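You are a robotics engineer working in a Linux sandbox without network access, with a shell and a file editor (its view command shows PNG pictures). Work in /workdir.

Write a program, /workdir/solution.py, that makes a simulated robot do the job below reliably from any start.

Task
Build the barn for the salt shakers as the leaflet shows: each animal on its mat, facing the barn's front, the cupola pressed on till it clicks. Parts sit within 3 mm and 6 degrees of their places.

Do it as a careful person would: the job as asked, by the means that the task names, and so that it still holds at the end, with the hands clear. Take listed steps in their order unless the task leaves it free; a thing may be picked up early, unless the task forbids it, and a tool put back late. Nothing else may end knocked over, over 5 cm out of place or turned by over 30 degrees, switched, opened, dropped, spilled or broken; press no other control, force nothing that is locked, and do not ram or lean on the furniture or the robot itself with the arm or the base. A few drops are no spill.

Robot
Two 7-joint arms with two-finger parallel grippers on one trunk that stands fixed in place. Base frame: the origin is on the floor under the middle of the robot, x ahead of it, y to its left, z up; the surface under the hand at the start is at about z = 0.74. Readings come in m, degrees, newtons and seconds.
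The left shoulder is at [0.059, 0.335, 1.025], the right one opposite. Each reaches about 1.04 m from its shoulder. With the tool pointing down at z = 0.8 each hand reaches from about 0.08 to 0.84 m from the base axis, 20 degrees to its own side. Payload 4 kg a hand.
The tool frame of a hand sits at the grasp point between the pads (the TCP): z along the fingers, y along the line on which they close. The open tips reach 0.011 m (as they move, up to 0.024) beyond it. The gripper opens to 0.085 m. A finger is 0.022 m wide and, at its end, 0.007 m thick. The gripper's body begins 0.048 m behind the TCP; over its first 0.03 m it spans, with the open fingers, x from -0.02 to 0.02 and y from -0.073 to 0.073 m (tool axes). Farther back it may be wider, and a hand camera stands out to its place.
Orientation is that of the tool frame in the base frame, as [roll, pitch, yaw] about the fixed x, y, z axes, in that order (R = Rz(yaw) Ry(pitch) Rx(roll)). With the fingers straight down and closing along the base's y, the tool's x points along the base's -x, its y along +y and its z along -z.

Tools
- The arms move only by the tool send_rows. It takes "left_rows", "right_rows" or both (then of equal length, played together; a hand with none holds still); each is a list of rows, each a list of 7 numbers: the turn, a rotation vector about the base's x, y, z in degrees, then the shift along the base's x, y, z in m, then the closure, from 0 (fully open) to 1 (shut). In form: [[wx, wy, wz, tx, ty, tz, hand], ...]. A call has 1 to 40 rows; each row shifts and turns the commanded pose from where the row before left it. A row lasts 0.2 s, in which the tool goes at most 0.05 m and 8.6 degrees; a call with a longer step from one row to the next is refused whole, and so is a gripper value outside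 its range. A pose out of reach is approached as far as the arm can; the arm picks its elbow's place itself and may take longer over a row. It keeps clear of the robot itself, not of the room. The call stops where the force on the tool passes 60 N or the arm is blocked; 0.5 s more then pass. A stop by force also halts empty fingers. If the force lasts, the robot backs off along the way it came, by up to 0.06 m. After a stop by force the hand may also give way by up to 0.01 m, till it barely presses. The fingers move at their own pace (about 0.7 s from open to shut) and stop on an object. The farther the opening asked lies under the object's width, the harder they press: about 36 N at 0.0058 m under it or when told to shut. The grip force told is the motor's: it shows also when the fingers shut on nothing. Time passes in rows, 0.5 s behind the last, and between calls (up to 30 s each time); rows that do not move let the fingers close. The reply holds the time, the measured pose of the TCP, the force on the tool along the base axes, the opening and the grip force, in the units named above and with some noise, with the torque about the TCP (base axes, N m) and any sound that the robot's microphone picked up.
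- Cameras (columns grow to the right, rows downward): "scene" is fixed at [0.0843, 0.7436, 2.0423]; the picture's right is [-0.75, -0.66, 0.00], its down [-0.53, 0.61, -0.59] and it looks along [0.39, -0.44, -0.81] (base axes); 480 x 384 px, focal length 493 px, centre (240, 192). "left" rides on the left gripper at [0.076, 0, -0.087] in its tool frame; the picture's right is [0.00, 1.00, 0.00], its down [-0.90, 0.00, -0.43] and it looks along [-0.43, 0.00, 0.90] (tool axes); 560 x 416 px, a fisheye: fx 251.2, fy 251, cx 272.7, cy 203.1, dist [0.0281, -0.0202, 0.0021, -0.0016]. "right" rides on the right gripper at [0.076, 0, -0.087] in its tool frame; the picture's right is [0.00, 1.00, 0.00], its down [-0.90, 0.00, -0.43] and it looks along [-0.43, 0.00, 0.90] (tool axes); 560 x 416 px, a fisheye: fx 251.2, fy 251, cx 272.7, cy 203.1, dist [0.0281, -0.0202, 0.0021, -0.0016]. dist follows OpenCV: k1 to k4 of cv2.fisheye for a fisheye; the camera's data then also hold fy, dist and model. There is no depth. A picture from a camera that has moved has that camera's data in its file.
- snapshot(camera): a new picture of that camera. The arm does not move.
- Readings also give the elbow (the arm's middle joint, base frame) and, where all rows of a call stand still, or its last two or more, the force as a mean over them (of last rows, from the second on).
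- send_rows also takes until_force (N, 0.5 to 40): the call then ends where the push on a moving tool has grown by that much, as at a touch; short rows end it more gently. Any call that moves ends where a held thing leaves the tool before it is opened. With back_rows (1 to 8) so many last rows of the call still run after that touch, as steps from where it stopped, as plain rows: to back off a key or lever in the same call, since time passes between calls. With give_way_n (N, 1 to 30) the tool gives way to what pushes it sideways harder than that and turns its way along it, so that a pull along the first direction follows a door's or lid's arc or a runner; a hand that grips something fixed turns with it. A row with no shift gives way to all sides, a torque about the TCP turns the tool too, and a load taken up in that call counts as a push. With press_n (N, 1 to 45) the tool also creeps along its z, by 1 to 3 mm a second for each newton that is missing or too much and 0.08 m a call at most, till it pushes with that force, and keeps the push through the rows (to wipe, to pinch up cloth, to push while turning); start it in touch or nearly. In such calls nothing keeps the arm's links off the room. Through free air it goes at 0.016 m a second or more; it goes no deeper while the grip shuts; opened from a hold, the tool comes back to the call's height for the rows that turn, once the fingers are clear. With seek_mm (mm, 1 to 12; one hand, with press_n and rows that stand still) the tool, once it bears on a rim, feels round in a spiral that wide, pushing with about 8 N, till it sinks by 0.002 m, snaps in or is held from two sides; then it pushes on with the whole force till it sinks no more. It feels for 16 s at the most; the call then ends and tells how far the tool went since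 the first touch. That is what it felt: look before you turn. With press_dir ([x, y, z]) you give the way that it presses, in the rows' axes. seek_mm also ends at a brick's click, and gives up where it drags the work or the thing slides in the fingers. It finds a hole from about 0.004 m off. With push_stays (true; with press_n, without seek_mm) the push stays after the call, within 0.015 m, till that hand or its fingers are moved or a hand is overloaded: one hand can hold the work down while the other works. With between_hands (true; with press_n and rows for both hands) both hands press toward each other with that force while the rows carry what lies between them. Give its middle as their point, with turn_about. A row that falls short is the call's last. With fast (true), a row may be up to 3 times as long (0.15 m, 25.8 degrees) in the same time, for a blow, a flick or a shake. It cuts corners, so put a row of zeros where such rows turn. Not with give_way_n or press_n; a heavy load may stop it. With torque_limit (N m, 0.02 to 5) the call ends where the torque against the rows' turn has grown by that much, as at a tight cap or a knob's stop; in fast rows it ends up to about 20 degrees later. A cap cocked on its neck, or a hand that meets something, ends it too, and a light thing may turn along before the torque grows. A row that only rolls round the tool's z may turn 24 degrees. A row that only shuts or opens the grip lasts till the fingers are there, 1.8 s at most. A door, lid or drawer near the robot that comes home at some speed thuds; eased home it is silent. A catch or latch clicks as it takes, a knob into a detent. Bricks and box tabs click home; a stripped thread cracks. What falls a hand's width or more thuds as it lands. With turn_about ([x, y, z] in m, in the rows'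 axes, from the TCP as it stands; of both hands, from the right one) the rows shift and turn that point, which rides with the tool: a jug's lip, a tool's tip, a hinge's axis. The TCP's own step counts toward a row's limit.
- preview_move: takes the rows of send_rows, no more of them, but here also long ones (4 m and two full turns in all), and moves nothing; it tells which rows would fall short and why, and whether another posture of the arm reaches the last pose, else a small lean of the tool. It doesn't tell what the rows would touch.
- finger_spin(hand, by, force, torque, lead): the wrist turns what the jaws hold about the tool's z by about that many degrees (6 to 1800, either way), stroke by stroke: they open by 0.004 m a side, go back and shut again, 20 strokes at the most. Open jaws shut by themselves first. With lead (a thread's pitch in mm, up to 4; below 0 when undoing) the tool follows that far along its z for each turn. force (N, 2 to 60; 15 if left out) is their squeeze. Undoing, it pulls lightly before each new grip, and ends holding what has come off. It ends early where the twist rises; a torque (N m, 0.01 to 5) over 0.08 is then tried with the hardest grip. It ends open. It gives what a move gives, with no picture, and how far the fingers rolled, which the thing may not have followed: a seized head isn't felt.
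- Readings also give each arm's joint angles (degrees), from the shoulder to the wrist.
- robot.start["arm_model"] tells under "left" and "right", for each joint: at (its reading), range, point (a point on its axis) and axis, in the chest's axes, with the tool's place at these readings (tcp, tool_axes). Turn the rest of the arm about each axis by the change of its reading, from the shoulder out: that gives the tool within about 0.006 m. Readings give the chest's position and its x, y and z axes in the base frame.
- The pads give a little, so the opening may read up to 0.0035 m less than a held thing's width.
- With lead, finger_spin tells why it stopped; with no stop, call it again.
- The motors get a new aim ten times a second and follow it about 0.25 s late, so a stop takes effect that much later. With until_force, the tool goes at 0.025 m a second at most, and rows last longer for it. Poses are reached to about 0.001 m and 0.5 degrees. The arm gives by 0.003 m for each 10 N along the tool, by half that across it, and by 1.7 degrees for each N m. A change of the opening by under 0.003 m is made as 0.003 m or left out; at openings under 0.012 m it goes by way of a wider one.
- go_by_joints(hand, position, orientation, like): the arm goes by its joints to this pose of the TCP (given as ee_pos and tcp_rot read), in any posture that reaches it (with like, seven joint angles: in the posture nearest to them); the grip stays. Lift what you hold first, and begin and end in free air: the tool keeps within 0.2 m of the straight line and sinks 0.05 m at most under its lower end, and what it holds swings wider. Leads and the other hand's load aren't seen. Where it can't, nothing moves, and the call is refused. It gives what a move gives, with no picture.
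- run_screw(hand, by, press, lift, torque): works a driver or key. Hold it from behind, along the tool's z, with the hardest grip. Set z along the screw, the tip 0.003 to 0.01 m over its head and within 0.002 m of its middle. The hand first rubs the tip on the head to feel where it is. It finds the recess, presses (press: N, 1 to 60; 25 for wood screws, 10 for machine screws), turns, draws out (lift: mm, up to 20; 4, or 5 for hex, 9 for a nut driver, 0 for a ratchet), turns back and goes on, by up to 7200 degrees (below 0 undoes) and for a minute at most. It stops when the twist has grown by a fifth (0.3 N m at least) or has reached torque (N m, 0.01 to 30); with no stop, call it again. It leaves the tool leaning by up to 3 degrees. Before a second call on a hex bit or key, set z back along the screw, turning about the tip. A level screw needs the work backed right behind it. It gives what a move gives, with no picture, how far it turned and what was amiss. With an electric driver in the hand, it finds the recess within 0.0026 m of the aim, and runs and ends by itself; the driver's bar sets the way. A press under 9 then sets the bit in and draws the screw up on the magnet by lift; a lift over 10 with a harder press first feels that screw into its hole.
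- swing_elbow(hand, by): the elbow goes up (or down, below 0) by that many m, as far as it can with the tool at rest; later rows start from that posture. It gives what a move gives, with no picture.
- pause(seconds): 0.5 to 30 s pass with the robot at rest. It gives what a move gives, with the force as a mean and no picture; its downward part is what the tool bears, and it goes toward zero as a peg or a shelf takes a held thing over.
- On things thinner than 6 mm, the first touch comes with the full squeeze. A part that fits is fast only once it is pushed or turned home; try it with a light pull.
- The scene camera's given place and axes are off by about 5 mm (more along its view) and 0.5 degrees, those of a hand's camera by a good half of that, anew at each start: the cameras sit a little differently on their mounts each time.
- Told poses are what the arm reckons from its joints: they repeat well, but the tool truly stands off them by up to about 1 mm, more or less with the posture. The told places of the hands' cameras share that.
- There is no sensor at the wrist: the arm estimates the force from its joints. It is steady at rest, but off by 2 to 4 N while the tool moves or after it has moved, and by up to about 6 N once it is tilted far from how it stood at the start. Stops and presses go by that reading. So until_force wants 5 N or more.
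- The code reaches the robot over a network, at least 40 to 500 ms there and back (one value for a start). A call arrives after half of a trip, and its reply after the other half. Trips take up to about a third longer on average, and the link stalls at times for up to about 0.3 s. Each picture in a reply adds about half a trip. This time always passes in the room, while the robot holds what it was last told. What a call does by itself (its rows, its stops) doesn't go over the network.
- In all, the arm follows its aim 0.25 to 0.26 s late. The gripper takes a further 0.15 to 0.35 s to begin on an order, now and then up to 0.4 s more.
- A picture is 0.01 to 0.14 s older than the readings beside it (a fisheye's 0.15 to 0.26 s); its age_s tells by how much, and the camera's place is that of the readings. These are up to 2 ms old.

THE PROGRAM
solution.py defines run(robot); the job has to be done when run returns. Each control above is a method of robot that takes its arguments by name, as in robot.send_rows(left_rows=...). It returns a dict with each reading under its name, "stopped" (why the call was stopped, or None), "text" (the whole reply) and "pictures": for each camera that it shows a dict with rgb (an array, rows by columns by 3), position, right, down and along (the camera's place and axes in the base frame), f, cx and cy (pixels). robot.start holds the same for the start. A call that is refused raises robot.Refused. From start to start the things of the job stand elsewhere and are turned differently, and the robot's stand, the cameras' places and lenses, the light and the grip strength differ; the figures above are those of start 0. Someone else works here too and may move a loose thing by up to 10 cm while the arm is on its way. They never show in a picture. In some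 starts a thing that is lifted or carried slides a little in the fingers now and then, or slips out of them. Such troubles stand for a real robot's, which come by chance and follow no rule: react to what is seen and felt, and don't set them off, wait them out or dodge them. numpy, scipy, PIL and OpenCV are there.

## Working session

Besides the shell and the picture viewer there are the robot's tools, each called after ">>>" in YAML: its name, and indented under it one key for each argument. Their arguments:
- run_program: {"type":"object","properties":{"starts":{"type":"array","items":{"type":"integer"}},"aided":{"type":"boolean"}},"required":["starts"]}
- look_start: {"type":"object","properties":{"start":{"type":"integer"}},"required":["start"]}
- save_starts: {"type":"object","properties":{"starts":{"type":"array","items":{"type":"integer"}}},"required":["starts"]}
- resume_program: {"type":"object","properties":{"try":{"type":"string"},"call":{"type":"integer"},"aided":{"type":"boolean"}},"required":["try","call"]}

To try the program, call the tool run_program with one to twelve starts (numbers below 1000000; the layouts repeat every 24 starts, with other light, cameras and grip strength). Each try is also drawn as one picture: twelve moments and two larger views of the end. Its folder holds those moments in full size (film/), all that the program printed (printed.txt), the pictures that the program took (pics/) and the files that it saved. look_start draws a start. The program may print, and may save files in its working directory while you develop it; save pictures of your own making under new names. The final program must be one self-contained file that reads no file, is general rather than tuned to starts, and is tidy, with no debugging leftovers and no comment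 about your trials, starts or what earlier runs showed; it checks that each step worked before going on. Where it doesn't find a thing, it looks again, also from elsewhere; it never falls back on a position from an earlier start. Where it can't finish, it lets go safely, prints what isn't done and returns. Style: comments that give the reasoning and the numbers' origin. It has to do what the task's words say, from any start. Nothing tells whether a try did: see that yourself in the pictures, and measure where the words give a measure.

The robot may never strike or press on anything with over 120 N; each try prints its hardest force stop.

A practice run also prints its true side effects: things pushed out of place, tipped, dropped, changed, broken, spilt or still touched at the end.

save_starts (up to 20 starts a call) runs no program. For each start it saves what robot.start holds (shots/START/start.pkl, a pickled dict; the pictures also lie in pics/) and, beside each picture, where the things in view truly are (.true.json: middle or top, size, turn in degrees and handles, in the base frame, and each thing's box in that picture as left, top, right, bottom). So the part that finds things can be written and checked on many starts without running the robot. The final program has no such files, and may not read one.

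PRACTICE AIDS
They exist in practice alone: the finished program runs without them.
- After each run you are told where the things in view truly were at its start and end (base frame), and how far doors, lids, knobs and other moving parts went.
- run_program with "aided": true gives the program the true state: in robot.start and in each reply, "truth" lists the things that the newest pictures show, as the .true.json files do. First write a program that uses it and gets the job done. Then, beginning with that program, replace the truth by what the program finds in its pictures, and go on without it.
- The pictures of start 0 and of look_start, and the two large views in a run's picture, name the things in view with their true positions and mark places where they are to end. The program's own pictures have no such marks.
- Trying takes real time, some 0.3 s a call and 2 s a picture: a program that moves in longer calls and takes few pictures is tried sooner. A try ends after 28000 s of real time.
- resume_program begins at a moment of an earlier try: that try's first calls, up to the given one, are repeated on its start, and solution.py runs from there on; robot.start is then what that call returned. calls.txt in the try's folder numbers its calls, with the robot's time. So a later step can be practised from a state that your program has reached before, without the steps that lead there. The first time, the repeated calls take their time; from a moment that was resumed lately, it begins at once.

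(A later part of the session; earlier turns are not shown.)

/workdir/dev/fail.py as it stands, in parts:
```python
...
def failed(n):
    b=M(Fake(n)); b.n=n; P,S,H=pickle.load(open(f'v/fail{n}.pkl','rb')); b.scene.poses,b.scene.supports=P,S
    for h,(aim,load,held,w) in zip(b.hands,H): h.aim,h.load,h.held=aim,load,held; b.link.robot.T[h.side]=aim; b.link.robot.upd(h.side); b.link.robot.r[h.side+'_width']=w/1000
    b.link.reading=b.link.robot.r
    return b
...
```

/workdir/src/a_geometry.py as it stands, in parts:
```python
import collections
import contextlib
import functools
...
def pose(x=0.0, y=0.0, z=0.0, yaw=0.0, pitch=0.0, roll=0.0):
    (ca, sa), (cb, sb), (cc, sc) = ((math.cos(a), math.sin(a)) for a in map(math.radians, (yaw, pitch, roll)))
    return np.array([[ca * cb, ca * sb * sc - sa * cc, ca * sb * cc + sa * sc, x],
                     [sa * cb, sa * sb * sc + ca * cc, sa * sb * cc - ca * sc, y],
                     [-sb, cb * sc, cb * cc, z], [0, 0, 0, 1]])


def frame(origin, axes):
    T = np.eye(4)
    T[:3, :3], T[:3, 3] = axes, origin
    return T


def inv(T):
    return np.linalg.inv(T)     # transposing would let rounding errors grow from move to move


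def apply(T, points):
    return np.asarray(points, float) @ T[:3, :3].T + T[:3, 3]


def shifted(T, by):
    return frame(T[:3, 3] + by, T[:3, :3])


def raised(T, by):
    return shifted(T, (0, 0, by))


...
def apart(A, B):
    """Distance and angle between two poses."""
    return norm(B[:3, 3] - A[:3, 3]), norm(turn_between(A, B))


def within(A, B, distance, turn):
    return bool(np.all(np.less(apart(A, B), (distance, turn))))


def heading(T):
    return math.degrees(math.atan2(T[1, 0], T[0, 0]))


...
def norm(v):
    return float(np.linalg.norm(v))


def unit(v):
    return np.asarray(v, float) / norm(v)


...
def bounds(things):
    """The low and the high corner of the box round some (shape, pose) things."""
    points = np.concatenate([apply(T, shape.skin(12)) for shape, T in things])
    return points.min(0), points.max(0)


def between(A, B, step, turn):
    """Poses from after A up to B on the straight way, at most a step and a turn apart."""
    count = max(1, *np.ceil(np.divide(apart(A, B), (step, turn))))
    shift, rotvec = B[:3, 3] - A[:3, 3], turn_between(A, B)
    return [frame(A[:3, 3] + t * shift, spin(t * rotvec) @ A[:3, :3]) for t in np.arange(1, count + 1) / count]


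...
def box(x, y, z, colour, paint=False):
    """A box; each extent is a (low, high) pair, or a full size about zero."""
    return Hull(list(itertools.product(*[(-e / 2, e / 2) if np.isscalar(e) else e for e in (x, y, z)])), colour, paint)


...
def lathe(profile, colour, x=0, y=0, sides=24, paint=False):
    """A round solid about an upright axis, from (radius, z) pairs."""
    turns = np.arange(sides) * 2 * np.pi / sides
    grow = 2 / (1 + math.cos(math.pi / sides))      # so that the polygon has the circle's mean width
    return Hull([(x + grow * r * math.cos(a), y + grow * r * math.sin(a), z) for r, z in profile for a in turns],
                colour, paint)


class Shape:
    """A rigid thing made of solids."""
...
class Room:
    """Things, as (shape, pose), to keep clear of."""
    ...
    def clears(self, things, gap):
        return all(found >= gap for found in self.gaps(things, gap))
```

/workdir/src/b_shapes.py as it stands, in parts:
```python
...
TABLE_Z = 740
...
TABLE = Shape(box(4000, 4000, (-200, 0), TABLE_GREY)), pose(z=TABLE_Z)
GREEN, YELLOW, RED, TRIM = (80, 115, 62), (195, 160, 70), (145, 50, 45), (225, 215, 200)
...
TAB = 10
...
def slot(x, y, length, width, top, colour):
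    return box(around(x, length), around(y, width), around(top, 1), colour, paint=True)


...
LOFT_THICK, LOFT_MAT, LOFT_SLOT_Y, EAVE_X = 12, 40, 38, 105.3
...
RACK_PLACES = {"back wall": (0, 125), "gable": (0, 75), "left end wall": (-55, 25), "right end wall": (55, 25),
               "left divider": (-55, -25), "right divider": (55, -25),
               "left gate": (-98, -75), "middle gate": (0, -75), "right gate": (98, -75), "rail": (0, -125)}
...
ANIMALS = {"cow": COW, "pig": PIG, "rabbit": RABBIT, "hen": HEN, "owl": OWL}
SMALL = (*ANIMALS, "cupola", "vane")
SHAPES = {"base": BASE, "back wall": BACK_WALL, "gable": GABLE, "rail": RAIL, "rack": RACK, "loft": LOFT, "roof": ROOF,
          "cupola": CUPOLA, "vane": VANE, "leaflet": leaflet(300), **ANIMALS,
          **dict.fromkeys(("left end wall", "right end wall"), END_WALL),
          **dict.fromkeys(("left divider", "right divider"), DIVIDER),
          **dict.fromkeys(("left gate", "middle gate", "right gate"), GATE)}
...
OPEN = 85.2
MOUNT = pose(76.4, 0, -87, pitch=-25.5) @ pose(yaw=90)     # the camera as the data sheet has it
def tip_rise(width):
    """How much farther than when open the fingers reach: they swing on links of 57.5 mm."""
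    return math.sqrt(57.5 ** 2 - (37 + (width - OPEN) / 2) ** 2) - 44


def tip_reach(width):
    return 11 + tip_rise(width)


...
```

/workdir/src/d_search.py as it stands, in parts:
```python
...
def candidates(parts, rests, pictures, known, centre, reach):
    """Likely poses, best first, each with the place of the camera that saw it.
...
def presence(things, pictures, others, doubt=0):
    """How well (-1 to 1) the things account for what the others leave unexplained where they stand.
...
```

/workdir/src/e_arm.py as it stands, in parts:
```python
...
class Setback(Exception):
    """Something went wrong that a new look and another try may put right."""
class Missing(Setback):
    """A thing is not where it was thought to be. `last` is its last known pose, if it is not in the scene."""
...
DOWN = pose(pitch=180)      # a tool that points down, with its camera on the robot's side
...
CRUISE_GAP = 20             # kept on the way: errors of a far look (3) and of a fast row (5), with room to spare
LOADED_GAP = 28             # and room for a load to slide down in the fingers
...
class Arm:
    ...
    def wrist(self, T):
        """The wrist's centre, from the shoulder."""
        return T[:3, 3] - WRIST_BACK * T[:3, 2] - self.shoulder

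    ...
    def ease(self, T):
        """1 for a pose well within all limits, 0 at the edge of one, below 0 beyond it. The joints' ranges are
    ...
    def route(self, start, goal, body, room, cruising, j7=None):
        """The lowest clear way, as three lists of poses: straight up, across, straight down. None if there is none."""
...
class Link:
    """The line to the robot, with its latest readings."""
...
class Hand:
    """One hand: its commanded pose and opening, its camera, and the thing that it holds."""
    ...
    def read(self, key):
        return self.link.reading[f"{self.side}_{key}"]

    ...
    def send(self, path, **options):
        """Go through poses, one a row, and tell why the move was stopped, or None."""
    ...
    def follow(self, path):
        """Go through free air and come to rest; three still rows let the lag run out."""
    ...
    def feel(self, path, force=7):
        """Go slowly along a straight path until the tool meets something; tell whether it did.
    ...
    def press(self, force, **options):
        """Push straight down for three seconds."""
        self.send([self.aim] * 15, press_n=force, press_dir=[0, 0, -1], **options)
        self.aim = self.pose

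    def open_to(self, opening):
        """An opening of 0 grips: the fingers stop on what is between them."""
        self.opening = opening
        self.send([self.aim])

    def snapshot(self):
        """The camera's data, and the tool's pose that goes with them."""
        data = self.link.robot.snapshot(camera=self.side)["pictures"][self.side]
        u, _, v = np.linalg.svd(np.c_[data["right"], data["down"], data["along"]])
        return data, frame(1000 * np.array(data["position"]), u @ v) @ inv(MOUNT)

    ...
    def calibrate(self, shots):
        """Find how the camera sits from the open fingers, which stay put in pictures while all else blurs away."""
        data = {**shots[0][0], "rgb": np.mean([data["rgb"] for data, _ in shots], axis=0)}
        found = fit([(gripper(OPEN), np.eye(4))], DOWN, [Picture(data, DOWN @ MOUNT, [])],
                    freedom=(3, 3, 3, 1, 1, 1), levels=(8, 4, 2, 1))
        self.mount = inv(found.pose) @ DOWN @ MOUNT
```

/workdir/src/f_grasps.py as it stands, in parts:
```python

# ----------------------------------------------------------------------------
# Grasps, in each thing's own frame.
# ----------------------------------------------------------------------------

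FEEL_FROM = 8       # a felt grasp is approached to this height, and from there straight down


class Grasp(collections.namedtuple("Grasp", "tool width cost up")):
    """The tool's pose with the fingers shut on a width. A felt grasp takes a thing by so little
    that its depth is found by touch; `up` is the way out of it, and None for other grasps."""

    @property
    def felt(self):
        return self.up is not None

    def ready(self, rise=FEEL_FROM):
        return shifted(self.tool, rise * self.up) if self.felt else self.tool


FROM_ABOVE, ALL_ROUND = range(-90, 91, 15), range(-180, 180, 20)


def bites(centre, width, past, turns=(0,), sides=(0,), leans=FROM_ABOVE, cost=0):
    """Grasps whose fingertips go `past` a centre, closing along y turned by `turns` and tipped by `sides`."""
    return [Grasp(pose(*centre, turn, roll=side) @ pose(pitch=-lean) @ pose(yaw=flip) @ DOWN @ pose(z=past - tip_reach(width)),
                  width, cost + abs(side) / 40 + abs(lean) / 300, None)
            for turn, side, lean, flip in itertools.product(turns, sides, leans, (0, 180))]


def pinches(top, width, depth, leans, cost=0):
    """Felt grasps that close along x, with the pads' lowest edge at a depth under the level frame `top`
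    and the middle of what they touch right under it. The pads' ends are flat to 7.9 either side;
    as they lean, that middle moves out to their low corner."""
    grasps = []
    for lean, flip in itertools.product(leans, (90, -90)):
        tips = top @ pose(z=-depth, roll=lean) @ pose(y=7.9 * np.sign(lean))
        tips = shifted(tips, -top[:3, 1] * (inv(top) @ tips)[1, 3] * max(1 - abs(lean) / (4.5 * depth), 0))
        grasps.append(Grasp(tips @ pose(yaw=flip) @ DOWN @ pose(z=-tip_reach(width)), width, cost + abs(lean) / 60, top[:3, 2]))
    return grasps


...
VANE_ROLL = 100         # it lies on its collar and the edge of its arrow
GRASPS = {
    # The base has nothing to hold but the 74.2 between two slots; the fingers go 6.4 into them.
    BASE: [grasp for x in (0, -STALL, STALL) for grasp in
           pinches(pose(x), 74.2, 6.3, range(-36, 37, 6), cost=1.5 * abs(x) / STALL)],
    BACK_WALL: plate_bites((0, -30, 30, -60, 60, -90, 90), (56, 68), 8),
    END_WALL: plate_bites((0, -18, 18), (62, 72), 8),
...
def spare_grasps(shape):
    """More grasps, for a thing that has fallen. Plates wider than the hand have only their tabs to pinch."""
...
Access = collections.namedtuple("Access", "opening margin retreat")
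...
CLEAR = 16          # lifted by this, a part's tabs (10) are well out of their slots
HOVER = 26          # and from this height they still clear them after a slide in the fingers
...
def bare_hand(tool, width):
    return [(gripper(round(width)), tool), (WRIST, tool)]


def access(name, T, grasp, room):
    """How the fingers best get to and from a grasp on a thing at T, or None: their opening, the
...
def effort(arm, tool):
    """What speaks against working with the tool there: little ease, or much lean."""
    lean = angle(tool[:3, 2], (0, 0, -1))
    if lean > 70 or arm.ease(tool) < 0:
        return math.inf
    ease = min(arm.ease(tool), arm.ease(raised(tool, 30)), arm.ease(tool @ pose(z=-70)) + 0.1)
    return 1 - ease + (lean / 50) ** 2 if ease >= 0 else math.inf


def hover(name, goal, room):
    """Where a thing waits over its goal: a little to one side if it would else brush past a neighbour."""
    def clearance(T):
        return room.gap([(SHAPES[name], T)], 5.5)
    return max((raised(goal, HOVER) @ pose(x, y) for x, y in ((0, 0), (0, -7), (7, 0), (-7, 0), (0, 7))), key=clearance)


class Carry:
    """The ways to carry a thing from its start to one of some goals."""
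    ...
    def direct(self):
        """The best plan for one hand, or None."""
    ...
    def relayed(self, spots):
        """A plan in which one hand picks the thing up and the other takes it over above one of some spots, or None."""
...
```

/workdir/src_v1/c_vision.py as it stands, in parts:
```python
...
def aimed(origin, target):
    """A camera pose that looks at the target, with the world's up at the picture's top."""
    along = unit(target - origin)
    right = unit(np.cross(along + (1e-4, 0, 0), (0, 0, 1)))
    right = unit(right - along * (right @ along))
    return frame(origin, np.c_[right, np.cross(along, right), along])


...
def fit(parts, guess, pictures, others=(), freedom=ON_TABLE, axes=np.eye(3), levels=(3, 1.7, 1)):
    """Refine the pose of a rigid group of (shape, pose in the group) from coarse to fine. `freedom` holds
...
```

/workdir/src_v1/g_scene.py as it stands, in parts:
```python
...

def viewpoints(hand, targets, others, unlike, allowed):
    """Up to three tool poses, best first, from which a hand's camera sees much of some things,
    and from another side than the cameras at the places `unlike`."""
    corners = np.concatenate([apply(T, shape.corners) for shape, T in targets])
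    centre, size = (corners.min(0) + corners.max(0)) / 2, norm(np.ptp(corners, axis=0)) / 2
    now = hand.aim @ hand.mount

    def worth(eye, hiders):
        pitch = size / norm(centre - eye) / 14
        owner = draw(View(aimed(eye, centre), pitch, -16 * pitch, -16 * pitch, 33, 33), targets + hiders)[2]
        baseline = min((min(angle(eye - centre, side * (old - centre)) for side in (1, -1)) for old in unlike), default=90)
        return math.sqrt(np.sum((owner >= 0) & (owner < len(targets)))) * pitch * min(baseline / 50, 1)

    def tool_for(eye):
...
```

```bash
cd /workdir && sed -i 's/if lean > 70 or arm.ease/if lean > 66 or arm.ease/' src/f_grasps.py && python - <<'EOF'
s=open('/workdir/src/g_scene.py').read()
tail=s[s.index('def viewpoints('):]
tail=tail.replace('''    corners = np.concatenate([apply(T, shape.corners) for shape, T in targets])
    centre, size = (corners.min(0) + corners.max(0)) / 2, norm(np.ptp(corners, axis=0)) / 2
''','''    low, high = bounds(targets)
    centre, size = (low + high) / 2, norm(high - low) / 2
''')
head='''

# ----------------------------------------------------------------------------
# The scene: where each thing is thought to be, and how that is kept up to date.
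# ----------------------------------------------------------------------------

# How each loose thing rests on the table, in the order of the search: large and plain things first.
RESTS = {"rack": pose(z=TABLE_Z + 16), "base": pose(z=TABLE_Z + 20), "loft": pose(z=TABLE_Z + LOFT_THICK),
         "roof": pose(z=TABLE_Z + TAB), "leaflet": pose(z=TABLE_Z + 6, roll=-30),
         **dict.fromkeys(("owl", "hen", "pig", "cupola", "rabbit", "cow"), pose(z=TABLE_Z)),
         "vane": pose(z=TABLE_Z + 6.2, roll=VANE_ROLL)}
# From close by, a thing in its place has a presence of 0.5 to 0.9, and an empty place one under 0.35.
THERE = 0.43
# The boards repeat themselves, though: the base laid one stall off still has 0.63.
SURELY_THERE = dict.fromkeys(("base", "loft"), 0.68)
CAMERA_ERROR = (0.6, 0.6, 0.6, 0.15, 0.15, 0.15)       # the arm's 1 mm at most, and what calibrating leaves
FALLEN = (30, 30, 15, 25, 25, 30)
TABLE_MIDDLE = np.array([600, 0])
ELBOW_ROOM = 18     # left between the barn and what waits beside it; the knuckles overhang the base by 14
# Where the hands look from to see it all, as (x, y to the hand's own side, z, yaw, lean): they cover the table twice.
SURVEY = {"left": [(500, 360, 1040, 15, 0), (660, 330, 1120, 90, 0), (520, 120, 1040, 0, 0)],
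          "right": [(500, 360, 1040, -15, 0), (680, 330, 1050, -15, 15), (660, 30, 1050, 0, 20), (500, 30, 1040, 0, 0)]}


def kit(name):
    """A thing as it is at the start, as (shape, pose) parts: the rack is full."""
    inmates = RACK_PLACES if name == "rack" else {}
    return [(SHAPES[name], np.eye(4)), *((SHAPES[part], pose(*at)) for part, at in inmates.items())]


def placed(parts, T):
    return [(shape, T @ place) for shape, place in parts]


def tumbles(name, tilts):
    """Ways for a thing to lie on the table: with a face (1), an edge (2) or a corner (3) of its frame's cube up."""
    turns = [inv(aimed(np.zeros(3), np.array(up))) for up in itertools.product((-1, 0, 1), repeat=3) if np.count_nonzero(up) in tilts]
    return [raised(T, TABLE_Z - bounds([(SHAPES[name], T)])[0][2]) for T in turns]


class Scene:
    def __init__(self):
        self.poses, self.supports = {}, {}      # a thing without a support rests on the table, or where it fell
        self.extent = None                      # two corners of a rectangle that is known to be table
        self.enough = dict(SURELY_THERE)        # the presence asked of a thing, where that is not THERE
        self.doubted = {}                       # the presence that a thing had when it was last missed

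    def copy(self):
        twin = copy.copy(self)
        twin.poses, twin.supports = dict(self.poses), dict(self.supports)
        return twin

    def add(self, name, T, support=None):
        self.poses[name], self.supports[name] = T, support

    def enter(self, name, T):
        """Add a thing as it is at the start. The table stands square to the
        robot, so the rectangle round all that stands on it is part of it."""
        self.add(name, T)
        for part, at in RACK_PLACES.items() if name == "rack" else ():
            self.add(part, T @ pose(*at), name)
        if name != "leaflet":
            corners = np.array([*bounds([(SHAPES[name], T)]), *(self.extent or ())])
            self.extent = corners.min(0), corners.max(0)

    def remove(self, name):
        del self.poses[name], self.supports[name]

    def stack(self, name):
        """A thing and all that stands on it."""
        return [name] + [top for other, support in self.supports.items() if support == name for top in self.stack(other)]

    def foot(self, name):
        return self.foot(self.supports[name]) if self.supports[name] else name

    def things(self, but=()):
        return [(SHAPES[name], T) for name, T in self.poses.items() if name not in but]

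    def parts(self, name):
        return [(SHAPES[top], inv(self.poses[name]) @ self.poses[top]) for top in self.stack(name)]

    def move(self, name, T):
        by = T @ inv(self.poses[name])
        for top in self.stack(name):
            self.poses[top] = by @ self.poses[top]

    def room(self, but=()):
        return Room([TABLE, *self.things(but)])

    def rack_place(self, name):
        return self.poses["rack"] @ pose(*RACK_PLACES[name])

    def fallen(self, name):
        """Whether a thing has no support and does not rest on the table as it should."""
        rest = RESTS.get(name)
        return not self.supports[name] and (rest is None or not np.allclose(self.poses[name][2], rest[2], atol=0.01))

    def spots(self, step, but=(), more=()):
        """Free places on the table, as (cost, x, y): the cost is for being near to things or to the table's edge."""
        room, probe = Room([*self.things(but), *more]), Shape(lathe([(25, 0), (25, 200)], RED, sides=8))
        low, high = (corner[:2] for corner in self.extent)
        for x, y in itertools.product(np.arange(low[0] + 15, min(high[0] - 15, 740), step), np.arange(low[1] + 15, high[1] - 15, step)):
            gap = room.gap([(probe, pose(x, y, TABLE_Z))], min(60, *((x, y) - low + 20), *(high + 20 - (x, y))))
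            if gap > ELBOW_ROOM:
                yield ((60 - gap) / 20) ** 2, x, y

    def refit(self, name, pictures, loads=(), levels=(5, 3, 1.7, 1)):
        """Correct where a thing stands on the table; tell whether the pictures let it be about where it was."""
        old, parts, others = self.poses[name], self.parts(name), [*self.things(self.stack(name)), *loads]
        T = fit(parts, old, pictures, others, levels=levels).pose
        if not within(old, T, 8, 15):       # too far to be trusted: it may have caught on something else
            T = old
        seen = presence(placed(parts, T), pictures, others)
        if seen >= max(THERE, self.enough.get(name, THERE)):
            self.move(name, T)
            return True
        self.doubted[name] = presence(placed(parts, T), pictures, others, doubt=1)
        return self.doubted[name] >= self.enough.get(name, THERE)

    def shows(self, name, pictures, but=()):
        """Whether the pictures let a thing be where it is thought to be, give or take the play in a slot."""
        thing, others = [(SHAPES[name], np.eye(4))], self.things([name, *but])
        T = fit(thing, self.poses[name], pictures, others, (1, 1, 1, 1, 1, 1), levels=(3, 1.7)).pose
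        self.doubted[name] = presence(placed(thing, T), pictures, others, doubt=1)
        return self.doubted[name] >= min(THERE, self.enough.get(name, THERE))

    def align(self, support, pictures, loads=()):
        """Take out what each camera's told pose is off by, so that whatever
        is then measured in the pictures is measured from this support."""
        others = [*self.things(self.stack(support)), *loads]
        for picture in pictures:
            camera = picture.camera
            parts = placed(self.parts(support), inv(camera) @ self.poses[support])
            picture.move(camera @ inv(fit(parts, camera, [picture], others, CAMERA_ERROR, levels=(1.7, 1)).pose))

    def search(self, name, pictures, centre, reach, but=()):
        """(presence, pose) of the likeliest place where a thing rests on the table as it should, within reach of a centre."""
        parts = self.parts(name) if name in self.poses else kit(name)
        known = self.things([*self.stack(name), *but])
        room, large = Room(known), SHAPES[name].radius > 180
        guesses = candidates(parts, [RESTS[name]], pictures, known, centre, reach)
        best = 0, None
        for guess in itertools.islice((T for T, _ in guesses if room.clears(placed(parts, T), -8)), 4):
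            T = fit(parts, guess, pictures, known, levels=(6, 3, 1.7) if large else (3, 1.7)).pose
            if room.clears(placed(parts, T), -3):
                best = max(best, (presence(placed(parts, T), pictures, known), T), key=lambda found: found[0])
        return best

    def search_fallen(self, name, pictures, centre, reach, tilts, but=()):
        """The same for a thing that may lie any way up, on the table or on other things."""
        parts, known = [(SHAPES[name], np.eye(4))], self.things([name, *but])
        room = Room([TABLE, *known])
        guesses = [self.poses[name]] if name in self.poses else []
        for T, eye in candidates(parts, tumbles(name, tilts), pictures, known, centre, reach)[:12]:
            # Where the table's level is taken up by other things, it is nearer to the camera that saw it.
            way = unit(eye - apply(T, SHAPES[name].middle))
            guesses += itertools.islice((U for U in (shifted(T, way * by) for by in range(0, 200, 6))
                                         if room.clears(placed(parts, U), -5)), 1)
        rough = sorted((fit(parts, T, pictures, known, FALLEN, levels=(6, 4, 3)) for T in guesses), key=lambda found: -found.score)
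        best = 0, None
        for found in rough[:5]:
            T = fit(parts, found.pose, pictures, known, FALLEN, levels=(3, 1.7, 1.7, 1)).pose
            # It has to rest on something, and it reaches into nothing but a slot.
            if -TAB - 1 < room.gap(placed(parts, T), 8) < 6:
                best = max(best, (presence(placed(parts, T), pictures, known), T), key=lambda found: found[0])
        return best

    def locate(self, name, pictures, centre, reach, but=()):
        """Search for a thing, in the less likely ways of lying only as long as it is not plainly seen. Tell whether it was found."""
        best = self.search(name, pictures, centre, reach, but) if name in RESTS else (0, None)
        for tilts in ((1,), (2, 3)) if name not in ("rack", "base") else ():
            if best[0] < 0.65:
                seen, T = self.search_fallen(name, pictures, centre, reach, tilts, but)
                # With more freedom a fit is always a little better, which proves nothing.
                best = (seen, T) if seen > best[0] + 0.05 else best
        if best[0] >= THERE:
            self.note(name, best[1])
        return best[0] >= THERE

    def note(self, name, T):
        """Put a thing down where a search has found it."""
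        if name not in self.poses:
            return self.enter(name, T)
        old = self.poses[name]
        if name in RACK_PLACES:         # a plate looks the same from both faces
            T = min((T, T @ pose(yaw=180)), key=lambda twin: apart(old, twin)[1])
            if within(T, self.rack_place(name), 3, 3):
                T = self.rack_place(name)
                self.supports[name] = "rack"
        if within(old, T, 3, 6) or name == "cupola" and within(old, T, 3, 181):
            # It was there all along, in a glare perhaps. Less will have to do in close pictures of it.
            self.enough[name] = min(self.enough.get(name, THERE), 0.75 * self.doubted.get(name, 1))
        elif name not in RACK_PLACES or not within(T, self.rack_place(name), 3, 3):
            self.supports[name] = None
        self.move(name, T)

    def take_stock(self, name, pictures):
        """Search for a thing round where it was, and for those near it that may have been knocked. Tell whether it was found."""
        centre = apply(self.poses[name], SHAPES[name].middle)[:2]
        near = [other for other, T in self.poses.items() if other not in (*self.stack(name), "leaflet")
                and norm(apply(T, SHAPES[other].middle)[:2] - centre) < 100 + SHAPES[other].radius]
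        upset = [other for other in near if other not in ("rack", "base") and not self.shows(other, pictures, [name])]
        # It may have been moved by 100, or have toppled by its own length.
        if not self.locate(name, pictures, centre, 140, upset):
            return False
        for other in upset:
            if not self.shows(other, pictures):
                self.locate(other, pictures, self.poses[other][:2, 3], 100)
        return True


'''
open('/workdir/src/g_scene.py','w').write(head+tail)
EOF
sed -i 's/^import contextlib/import contextlib\nimport copy/' src/a_geometry.py
cat > src/h_handling.py <<'EOF'


# ----------------------------------------------------------------------------
# Looking: the hands as movers of their cameras.
# ----------------------------------------------------------------------------

ARM_GAP = 45                    # between the two arms


class Looker:
    def __init__(self, robot):
        self.link = Link(robot)
        self.hands = [Hand(self.link, side) for side in ("left", "right")]
        self.scene = Scene()

    def other(self, hand):
        return self.hands[hand is self.hands[0]]

    def loads(self):
        return [(SHAPES[hand.load], hand.pose @ hand.held) for hand in self.hands if hand.load]

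    def travel(self, hand, goal, opening=None):
        """Take a hand to a pose by the lowest clear way. A load comes down by feel, and stays short if it meets something."""
        other = self.other(hand)
        body = hand.body if opening is None else functools.partial(hand.body, width=opening)
        room = Room([TABLE, *self.scene.things(), *other.body(other.aim)])
        routes = (hand.arm.route(hand.aim, goal, body, room, gap, hand.read("joint angles")[6])
                  for gap in ((LOADED_GAP, CRUISE_GAP) if hand.load else (CRUISE_GAP,)))
        up, across, down = next(filter(None, routes), (None,) * 3)
        if up is None:
            raise Setback(f"there is no clear way for the {hand.side} hand")
        if opening is not None:
            hand.opening = opening
        # Two still rows at each corner, which the arm would otherwise cut.
        path = up + up[-1:] * 2 + across
        if hand.load and down:
            hand.follow(path or [hand.aim])
            if hand.feel(between(hand.aim, goal, 5, 2)):
                hand.move(raised(hand.aim, 10), 5)
        else:
            hand.follow([*path, *path[-1:] * 2 * bool(down), *down[:-1], goal])

    def rest(self, hand):
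        """An idle hand waits at its home, so that the arms never cross."""
        if not hand.load and apart(hand.aim, hand.arm.home)[0] > 5:
            self.travel(hand, hand.arm.home, OPEN)

    def picture(self, hand, shot=None):
        picture, other = hand.picture(shot), self.other(hand)
        picture.riders += bare_hand(other.pose, other.width)
        return picture

    def look(self, hand, targets, unlike=(), keep_off=()):
        """A picture of some things from a good place, or None where the hand has none. The
        hand stays on its own side of the other one, which may move through `keep_off`."""
        other, arm, body = self.other(hand), hand.arm, functools.partial(hand.body, width=OPEN)
        limbs = [*other.body(other.aim), *keep_off]
        hiders = [thing for thing in self.scene.things() + bare_hand(other.aim, other.width)
                  if not any(thing[1] is T for _, T in targets)]
        room, apart_from = Room([TABLE, *self.scene.things(), *targets, *limbs]), Room(limbs)

        def allowed(tool):
            aside = arm.sign * (arm.wrist(tool) + arm.shoulder - other.arm.wrist(other.aim) - other.arm.shoulder)[1]
            return aside > 130 and room.clears(body(tool), 28) and apart_from.clears(body(tool), ARM_GAP)
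        for tool in viewpoints(hand, targets, hiders, unlike, allowed):
            if tool is hand.aim and hand.opening == OPEN:
                return self.picture(hand)
            if arm.route(tool, arm.home, body, room, CRUISE_GAP):
                with contextlib.suppress(Setback):
                    self.travel(hand, tool, OPEN)
                    return self.picture(hand)
        return None

    def both_views(self, hand, targets, keep_off=()):
        """Pictures of some things from this hand where it is, and from the other one."""
        second = self.look(self.other(hand), targets, [(hand.pose @ hand.mount)[:3, 3]], keep_off)
        return [self.picture(hand)] + ([second] if second else [])

    def look_round(self, targets, count, pictures=()):
        """These pictures and more of some things, from new sides, by whichever hands are free: first the nearer one."""
        pictures, side = list(pictures), np.mean(bounds(targets), axis=0)[1]
        count += len(pictures)
        near, far = sorted(self.hands, key=lambda hand: -hand.arm.sign * side)
        for hand in (near, near, far, near, far):
            if not hand.load and len(pictures) < count:
                self.rest(self.other(hand))
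                pictures += filter(None, [self.look(hand, targets, [picture.camera[:3, 3] for picture in pictures])])
        return pictures

    def overview(self):
        """Pictures of the whole table. The first ones also tell how the cameras sit."""
        pictures = []
        for hand in self.hands:
            self.rest(self.other(hand))
            shots = []
            for x, y, z, yaw, lean in SURVEY[hand.side]:
                tool = pose(x, y * hand.arm.sign, z, pitch=-lean) @ pose(yaw=yaw) @ DOWN
                if self.scene.room().clears(hand.body(tool, OPEN), CRUISE_GAP):
                    self.travel(hand, tool, OPEN)
                    shots.append(hand.snapshot())
            if hand.mount is MOUNT:
                hand.calibrate(shots)
            pictures += [hand.picture(shot) for shot in shots]
        return pictures

    def find(self, name):
        """Look for a thing round where it was, then from yet other sides, and failing that, all over the table."""
        scene, pictures = self.scene, []
        if name in scene.poses:
            x, y, _ = apply(scene.poses[name], SHAPES[name].middle)
            spot = [(Shape(box(190, 190, (0, 50), RED)), pose(x, y, TABLE_Z))]
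            for count in (3, 2):
                taken = len(pictures)
                pictures = self.look_round(spot, count, pictures)
                pictures += [self.picture(hand) for hand in self.hands if hand.load and not taken]
                for picture in pictures[taken:]:
                    picture.riders += self.loads()
                if scene.take_stock(name, pictures):
                    return
        if self.loads() or not scene.locate(name, self.overview(), TABLE_MIDDLE, 800):
            raise Missing(name, "is nowhere to be seen")

    def confirm(self, name, pictures, loads=()):
        """Make sure from close pictures that a thing is where it is thought to be, and correct that place."""
        foot = self.scene.foot(name)
        if not self.scene.refit(foot, pictures, loads):
            raise Missing(foot, "is not where it was")
        if name != foot and not loads and not self.scene.shows(name, pictures):
            raise Missing(name, "is not where it was")

    def measure(self, name, guesses, pictures, support, freedom, axes):
        """The pose of a thing that is not in the scene, as measured from a support, or None if it is not to be seen."""
        thing, scene = [(SHAPES[name], np.eye(4))], self.scene
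        # The thing comes first: it hides part of its support, and its edges must not be taken for the support's.
        rough = [fit(thing, guess, pictures, scene.things(), freedom, axes, levels=(5, 3, 1.7)) for guess in guesses]
        guess = max(rough, key=lambda found: found.score).pose
        if support:
            self.confirm(support, pictures, placed(thing, guess))
            scene.align(support, pictures, placed(thing, guess))
        T = fit(thing, guess, pictures, scene.things(), freedom, axes, levels=(1.7, 1)).pose
        return T if presence(placed(thing, T), pictures, scene.things()) >= THERE else None


# ----------------------------------------------------------------------------
# Handling: pick and place, with the other hand's camera as a second eye.
# ----------------------------------------------------------------------------

IN_HAND = (4, 2, 4, 4, 7, 4)    # how far a thing may sit from where it was aimed at, in the tool's axes
IN_FLAT_GRIP = (4, 1, 4, 0, 7, 0)       # flat faces can only slide along the pads
AT_REST = (3, 3, 2, 3, 3, 6)    # and from where it was let go
SEATED = 2.5                    # a part that stops higher than this over its place stands on something

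# A carry under way: `goal` tells the thing's place, which moves with what is seen of its support.
Errand = collections.namedtuple("Errand", "name plan goal support")


class Handler(Looker):
    def __init__(self, robot):
        super().__init__(robot)
        self.errand = None
        self.tried = collections.defaultdict(list)      # grasps with which a thing did not get to its place

    def plan(self, name, goals):
        """How to carry a thing to one of some goals: with one hand if possible, and not by a grasp that has failed."""
        scene, shape = self.scene, SHAPES[name]
        grasps = [grasp._replace(cost=grasp.cost + 0.5 * sum(within(grasp.tool, tool, 8, 25) for tool in self.tried[name]))
                  for grasp in GRASPS[shape] + (spare_grasps(shape) if scene.fallen(name) else [])]
        carry = Carry(self.hands, name, scene.poses[name], goals, scene.room([name]), grasps)
        return carry.direct() or carry.relayed(list(scene.spots(60, [name])))

    def approach(self, name, hand, grasp):
        """Bring the open hand before a thing and look at it; tell how to go in."""
        scene = self.scene
        way = access(name, scene.poses[name], grasp, scene.room([name]))
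        self.rest(self.other(hand))
        self.travel(hand, scene.poses[name] @ grasp.ready() @ pose(z=-way.retreat), way.opening)
        pictures = [self.picture(hand)]
        self.confirm(name, pictures)
        # The open hand spans 73 to either side, so small things close by have to be known well, too.
        for other, T in scene.poses.items():
            if other != name and other in SMALL and not scene.supports[other] and within(T, scene.poses[name], 100, 181):
                scene.refit(other, pictures, levels=(3, 1.7))
        way = access(name, scene.poses[name], grasp, scene.room([name]))
        if way is None:
            raise Setback(f"there is less room for the fingers at the {name} than there seemed to be")
        return way

    def grip(self, name, where, hand, grasp, way):
        """Go in and close on a thing; back out again if that does not look or feel as it should."""
        outside, thing = hand.aim, where()
        ready = thing @ grasp.ready()
        hand.opening = way.opening
        hand.move(ready @ pose(z=-way.retreat), 8)
        try:
            if hand.feel(between(hand.aim, ready, 5, 2)):
                raise Setback(f"the fingers met something on their way to the {name}")
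            if name in self.scene.poses:        # someone may have moved it since the last look
                self.confirm(name, [self.picture(hand)])
            if grasp.felt:
                thing = where()
                hand.move(thing @ grasp.ready(), 2)
                hand.feel(between(hand.aim, thing @ grasp.ready(-5), 2, 2))
                up = thing[:3, :3] @ grasp.up
                if (hand.pose - thing @ grasp.tool)[:3, 3] @ up > 3.5:
                    raise Setback(f"the fingers did not get down beside the {name}")
                # The fingers grow longer as they close.
                hand.send([shifted(hand.aim, up * (0.4 + tip_rise(grasp.width) - tip_rise(way.opening)))])
            hand.open_to(0)
            # The pads give, so that a held thing reads up to 3.5 too narrow.
            if not max(grasp.width - 6, 1.2) < hand.width < grasp.width + 5:
                raise Missing(name, f"let the fingers close to {hand.width:.0f} mm, not to {grasp.width:.0f}")
        except Setback:
            hand.open_to(way.opening)
            hand.send([*between(hand.aim, ready, 5, 2), *between(ready, outside, 12, 4)])
            raise
        hand.load, hand.grasp = name, grasp._replace(tool=frame(apply(inv(thing), hand.pose[:3, 3]), grasp.tool[:3, :3]))

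    def take(self, name, hand, grasp):
        self.tried[name].append(grasp.tool)
        self.grip(name, lambda: self.scene.poses[name], hand, grasp, self.approach(name, hand, grasp))
        support = self.scene.supports[name]
        self.scene.remove(name)
        # The heaviest part weighs 5 N; one that takes 20 is caught on something.
        if hand.feel(between(hand.aim, raised(hand.aim, CLEAR), 4, 2), force=20):
            self.release(hand, support)
            raise Missing(name, "did not come up")

    def measure_load(self, hand, pictures, support):
        """Find how the load sits in the fingers, in which it may have slid down or swung; tell whether it was seen."""
        name, tool = hand.load, hand.pose
        flat = name not in (*ANIMALS, "cupola") and not hand.grasp.felt and hand.width < 35
        pads = tool @ pose(z=tip_reach(hand.width) - 10)
        slid = [raised(tool @ hand.held, -by) for by in (0, 7, 14)]
        swung = [pads @ pose(pitch=by) @ inv(pads) @ T for by in (-40, -25, -12, 12, 25, 40) for T in slid[:2]]
        for guesses in (slid, swung):
            T = self.measure(name, guesses, pictures, support, IN_FLAT_GRIP if flat else IN_HAND, tool[:3, :3])
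            if T is not None:
                hand.grasp = hand.grasp._replace(tool=inv(T) @ tool)
                return True
        return False

    def hand_over(self, plan):
        giver, taker, grasp = plan.hand, plan.then.hand, plan.then.grasp
        name = giver.load

        def where():
            return giver.pose @ giver.held

        def way_in():
            way = access(name, where(), grasp, Room(bare_hand(giver.pose, giver.width)))
            if way is None:
                raise Setback(f"the {name} sits so in the fingers that the other hand cannot take it")
            return way
        self.rest(taker)
        self.travel(giver, plan.meeting @ inv(giver.held))
        way = way_in()
        self.travel(taker, where() @ grasp.tool @ pose(z=-way.retreat), way.opening)
        # If a glare hides it, it is taken as the giver has felt it.
        self.measure_load(giver, [self.picture(hand) for hand in (giver, taker)], None)
        try:
            self.grip(name, where, taker, grasp, way_in())
        except Missing as setback:
            raise Setback(setback) from None
        self.let_go(giver, giver.grasp._replace(up=None), Room(bare_hand(taker.pose, taker.width)))
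        self.rest(giver)

    def line_up(self, hand, goal, support):
        """Hold the load over its goal, as both cameras see it. Returns the tool's pose for the goal."""
        name = hand.load
        self.travel(hand, hover(name, goal(), self.scene.room()) @ inv(hand.held))
        for _ in range(4):
            before = goal() @ inv(hand.held)
            later = hand.body(before) + hand.body(before @ pose(z=-70), OPEN) + hand.body(before @ pose(z=-120), OPEN)
            if not self.measure_load(hand, self.both_views(hand, self.loads(), later), support) and support:
                raise Setback(f"the {name} is not to be seen in the fingers")
            tool = goal() @ inv(hand.held)
            hand.move(raised(tool, HOVER), 3)
            # A small correction is made to within the arm's 0.5 mm; a larger one is looked at again.
            if within(before, tool, 4, 4) or not support:
                return tool
        raise Setback(f"the {name} does not stay put in the fingers")

    def lower(self, hand, tool):
        """Let the load down into its place; tell whether it got there. The arm gives by 0.3 mm for each
        newton, so aiming 1.5 too deep seats a tab with 5 N. An animal would only be pushed askew by that."""
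        name, low = hand.load, raised(tool, CLEAR - 2)
        hand.feel([*between(hand.aim, low, 4, 2), *between(low, raised(tool, -0.5 if name in ANIMALS else -1.5), 2, 2)], force=8)
        # A tab or stem that stands on its hole's rim stops 10 to 13 too high.
        if 9 < hand.pose[2, 3] - tool[2, 3] < 14 and name in (*RACK_PLACES, "loft", "roof", "vane"):
            hand.press(12, seek_mm=3)
        return hand.pose[2, 3] - tool[2, 3] < SEATED

    def let_go(self, hand, grasp, room):
        """Open the fingers no more than needed, and draw them back."""
        thing = hand.pose @ hand.held
        way = access(hand.load, thing, grasp, room) or Access(min(max(grasp.width + 7, 13), OPEN), 0, 70)
        hand.load = None
        hand.open_to(way.opening)
        free = shifted(hand.aim, (thing @ grasp.ready() - thing @ grasp.tool)[:3, 3])
        hand.follow([*between(hand.aim, free, 4, 2), *between(free, free @ pose(z=-way.retreat), 10, 2)])

    def release(self, hand, support):
        room = self.scene.room()
        self.scene.add(hand.load, hand.pose @ hand.held, support)
        self.let_go(hand, hand.grasp, room)

    def place(self, hand, goal, support):
        name = hand.load
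        self.rest(self.other(hand))
        for _ in range(3):
            tool = self.line_up(hand, goal, support)
            try:
                if self.lower(hand, tool):
                    if support:         # someone may have moved that since the last look
                        self.confirm(support, [self.picture(hand)], self.loads())
                    return self.release(hand, support)
            finally:
                if hand.load:
                    hand.move(raised(tool, HOVER), 4)
        raise Setback(f"the {name} does not go down into its place")

    def inspect(self, name, pictures):
        """Measure where a thing has come to rest."""
        guess, support = self.scene.poses[name], self.scene.supports[name]
        if not support:
            self.scene.move(name, pose(*guess[:2, 3], yaw=heading(guess)) @ RESTS[name])
            return self.confirm(name, pictures)
        self.scene.remove(name)
        T = None
        try:
            T = self.measure(name, [guess], pictures, support, AT_REST, np.eye(3))
        finally:
            self.scene.add(name, guess if T is None else T, support)
        if T is None:
            raise Missing(name, "is not to be seen where it was put")

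    def deliver(self):
        """Take what is held to its place, and see how it stands there."""
        name, plan, goal, support = self.errand
        if plan.then and plan.hand.load:
            self.hand_over(plan)
        hand = (plan.then or plan).hand
        self.place(hand, goal, support)
        self.inspect(name, self.both_views(hand, [(SHAPES[name], self.scene.poses[name])]))

    def carry(self, name, goals, support=None, plan=None):
        """Bring a thing to one of some goals."""
        plan = plan or self.plan(name, goals())
        if plan is None:
            raise Missing(name, "has no grasp that takes it to its place")
        self.errand = Errand(name, plan, lambda: goals()[plan.goal], support)
        self.take(name, plan.hand, plan.grasp)
        self.deliver()

    def set_down(self, hand):
        """Put a load down as it hangs in the fingers: on free table, or where it is if the hand gets to none."""
        name, room = hand.load, Room(self.scene.things())
        low, high = bounds(hand.body(hand.aim)[:3])
        (x0, y0, _), drop = apply(hand.aim @ hand.held, SHAPES[name].middle), low[2] - TABLE_Z
        tools = (shifted(hand.aim, (x - x0, y - y0, HOVER - drop))
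                 for _, x, y in sorted(self.scene.spots(40), key=lambda spot: spot[0] + math.hypot(spot[1] - x0, spot[2] - y0) / 100))
        self.rest(self.other(hand))
        for tool in itertools.islice((T for T in tools if hand.arm.ease(T) > 0.2 and room.clears(hand.body(T, OPEN) + hand.body(T), 25)), 3):
            try:
                self.travel(hand, tool)
                break
            except Missing:
                raise
            except Setback:
                continue
        drop = bounds(hand.body(hand.aim)[:3])[0][2] - TABLE_Z
        hand.feel(between(hand.aim, raised(hand.aim, -drop - 3), 4, 2))
        self.release(hand, None)
EOF
```

```text
(no output)
```

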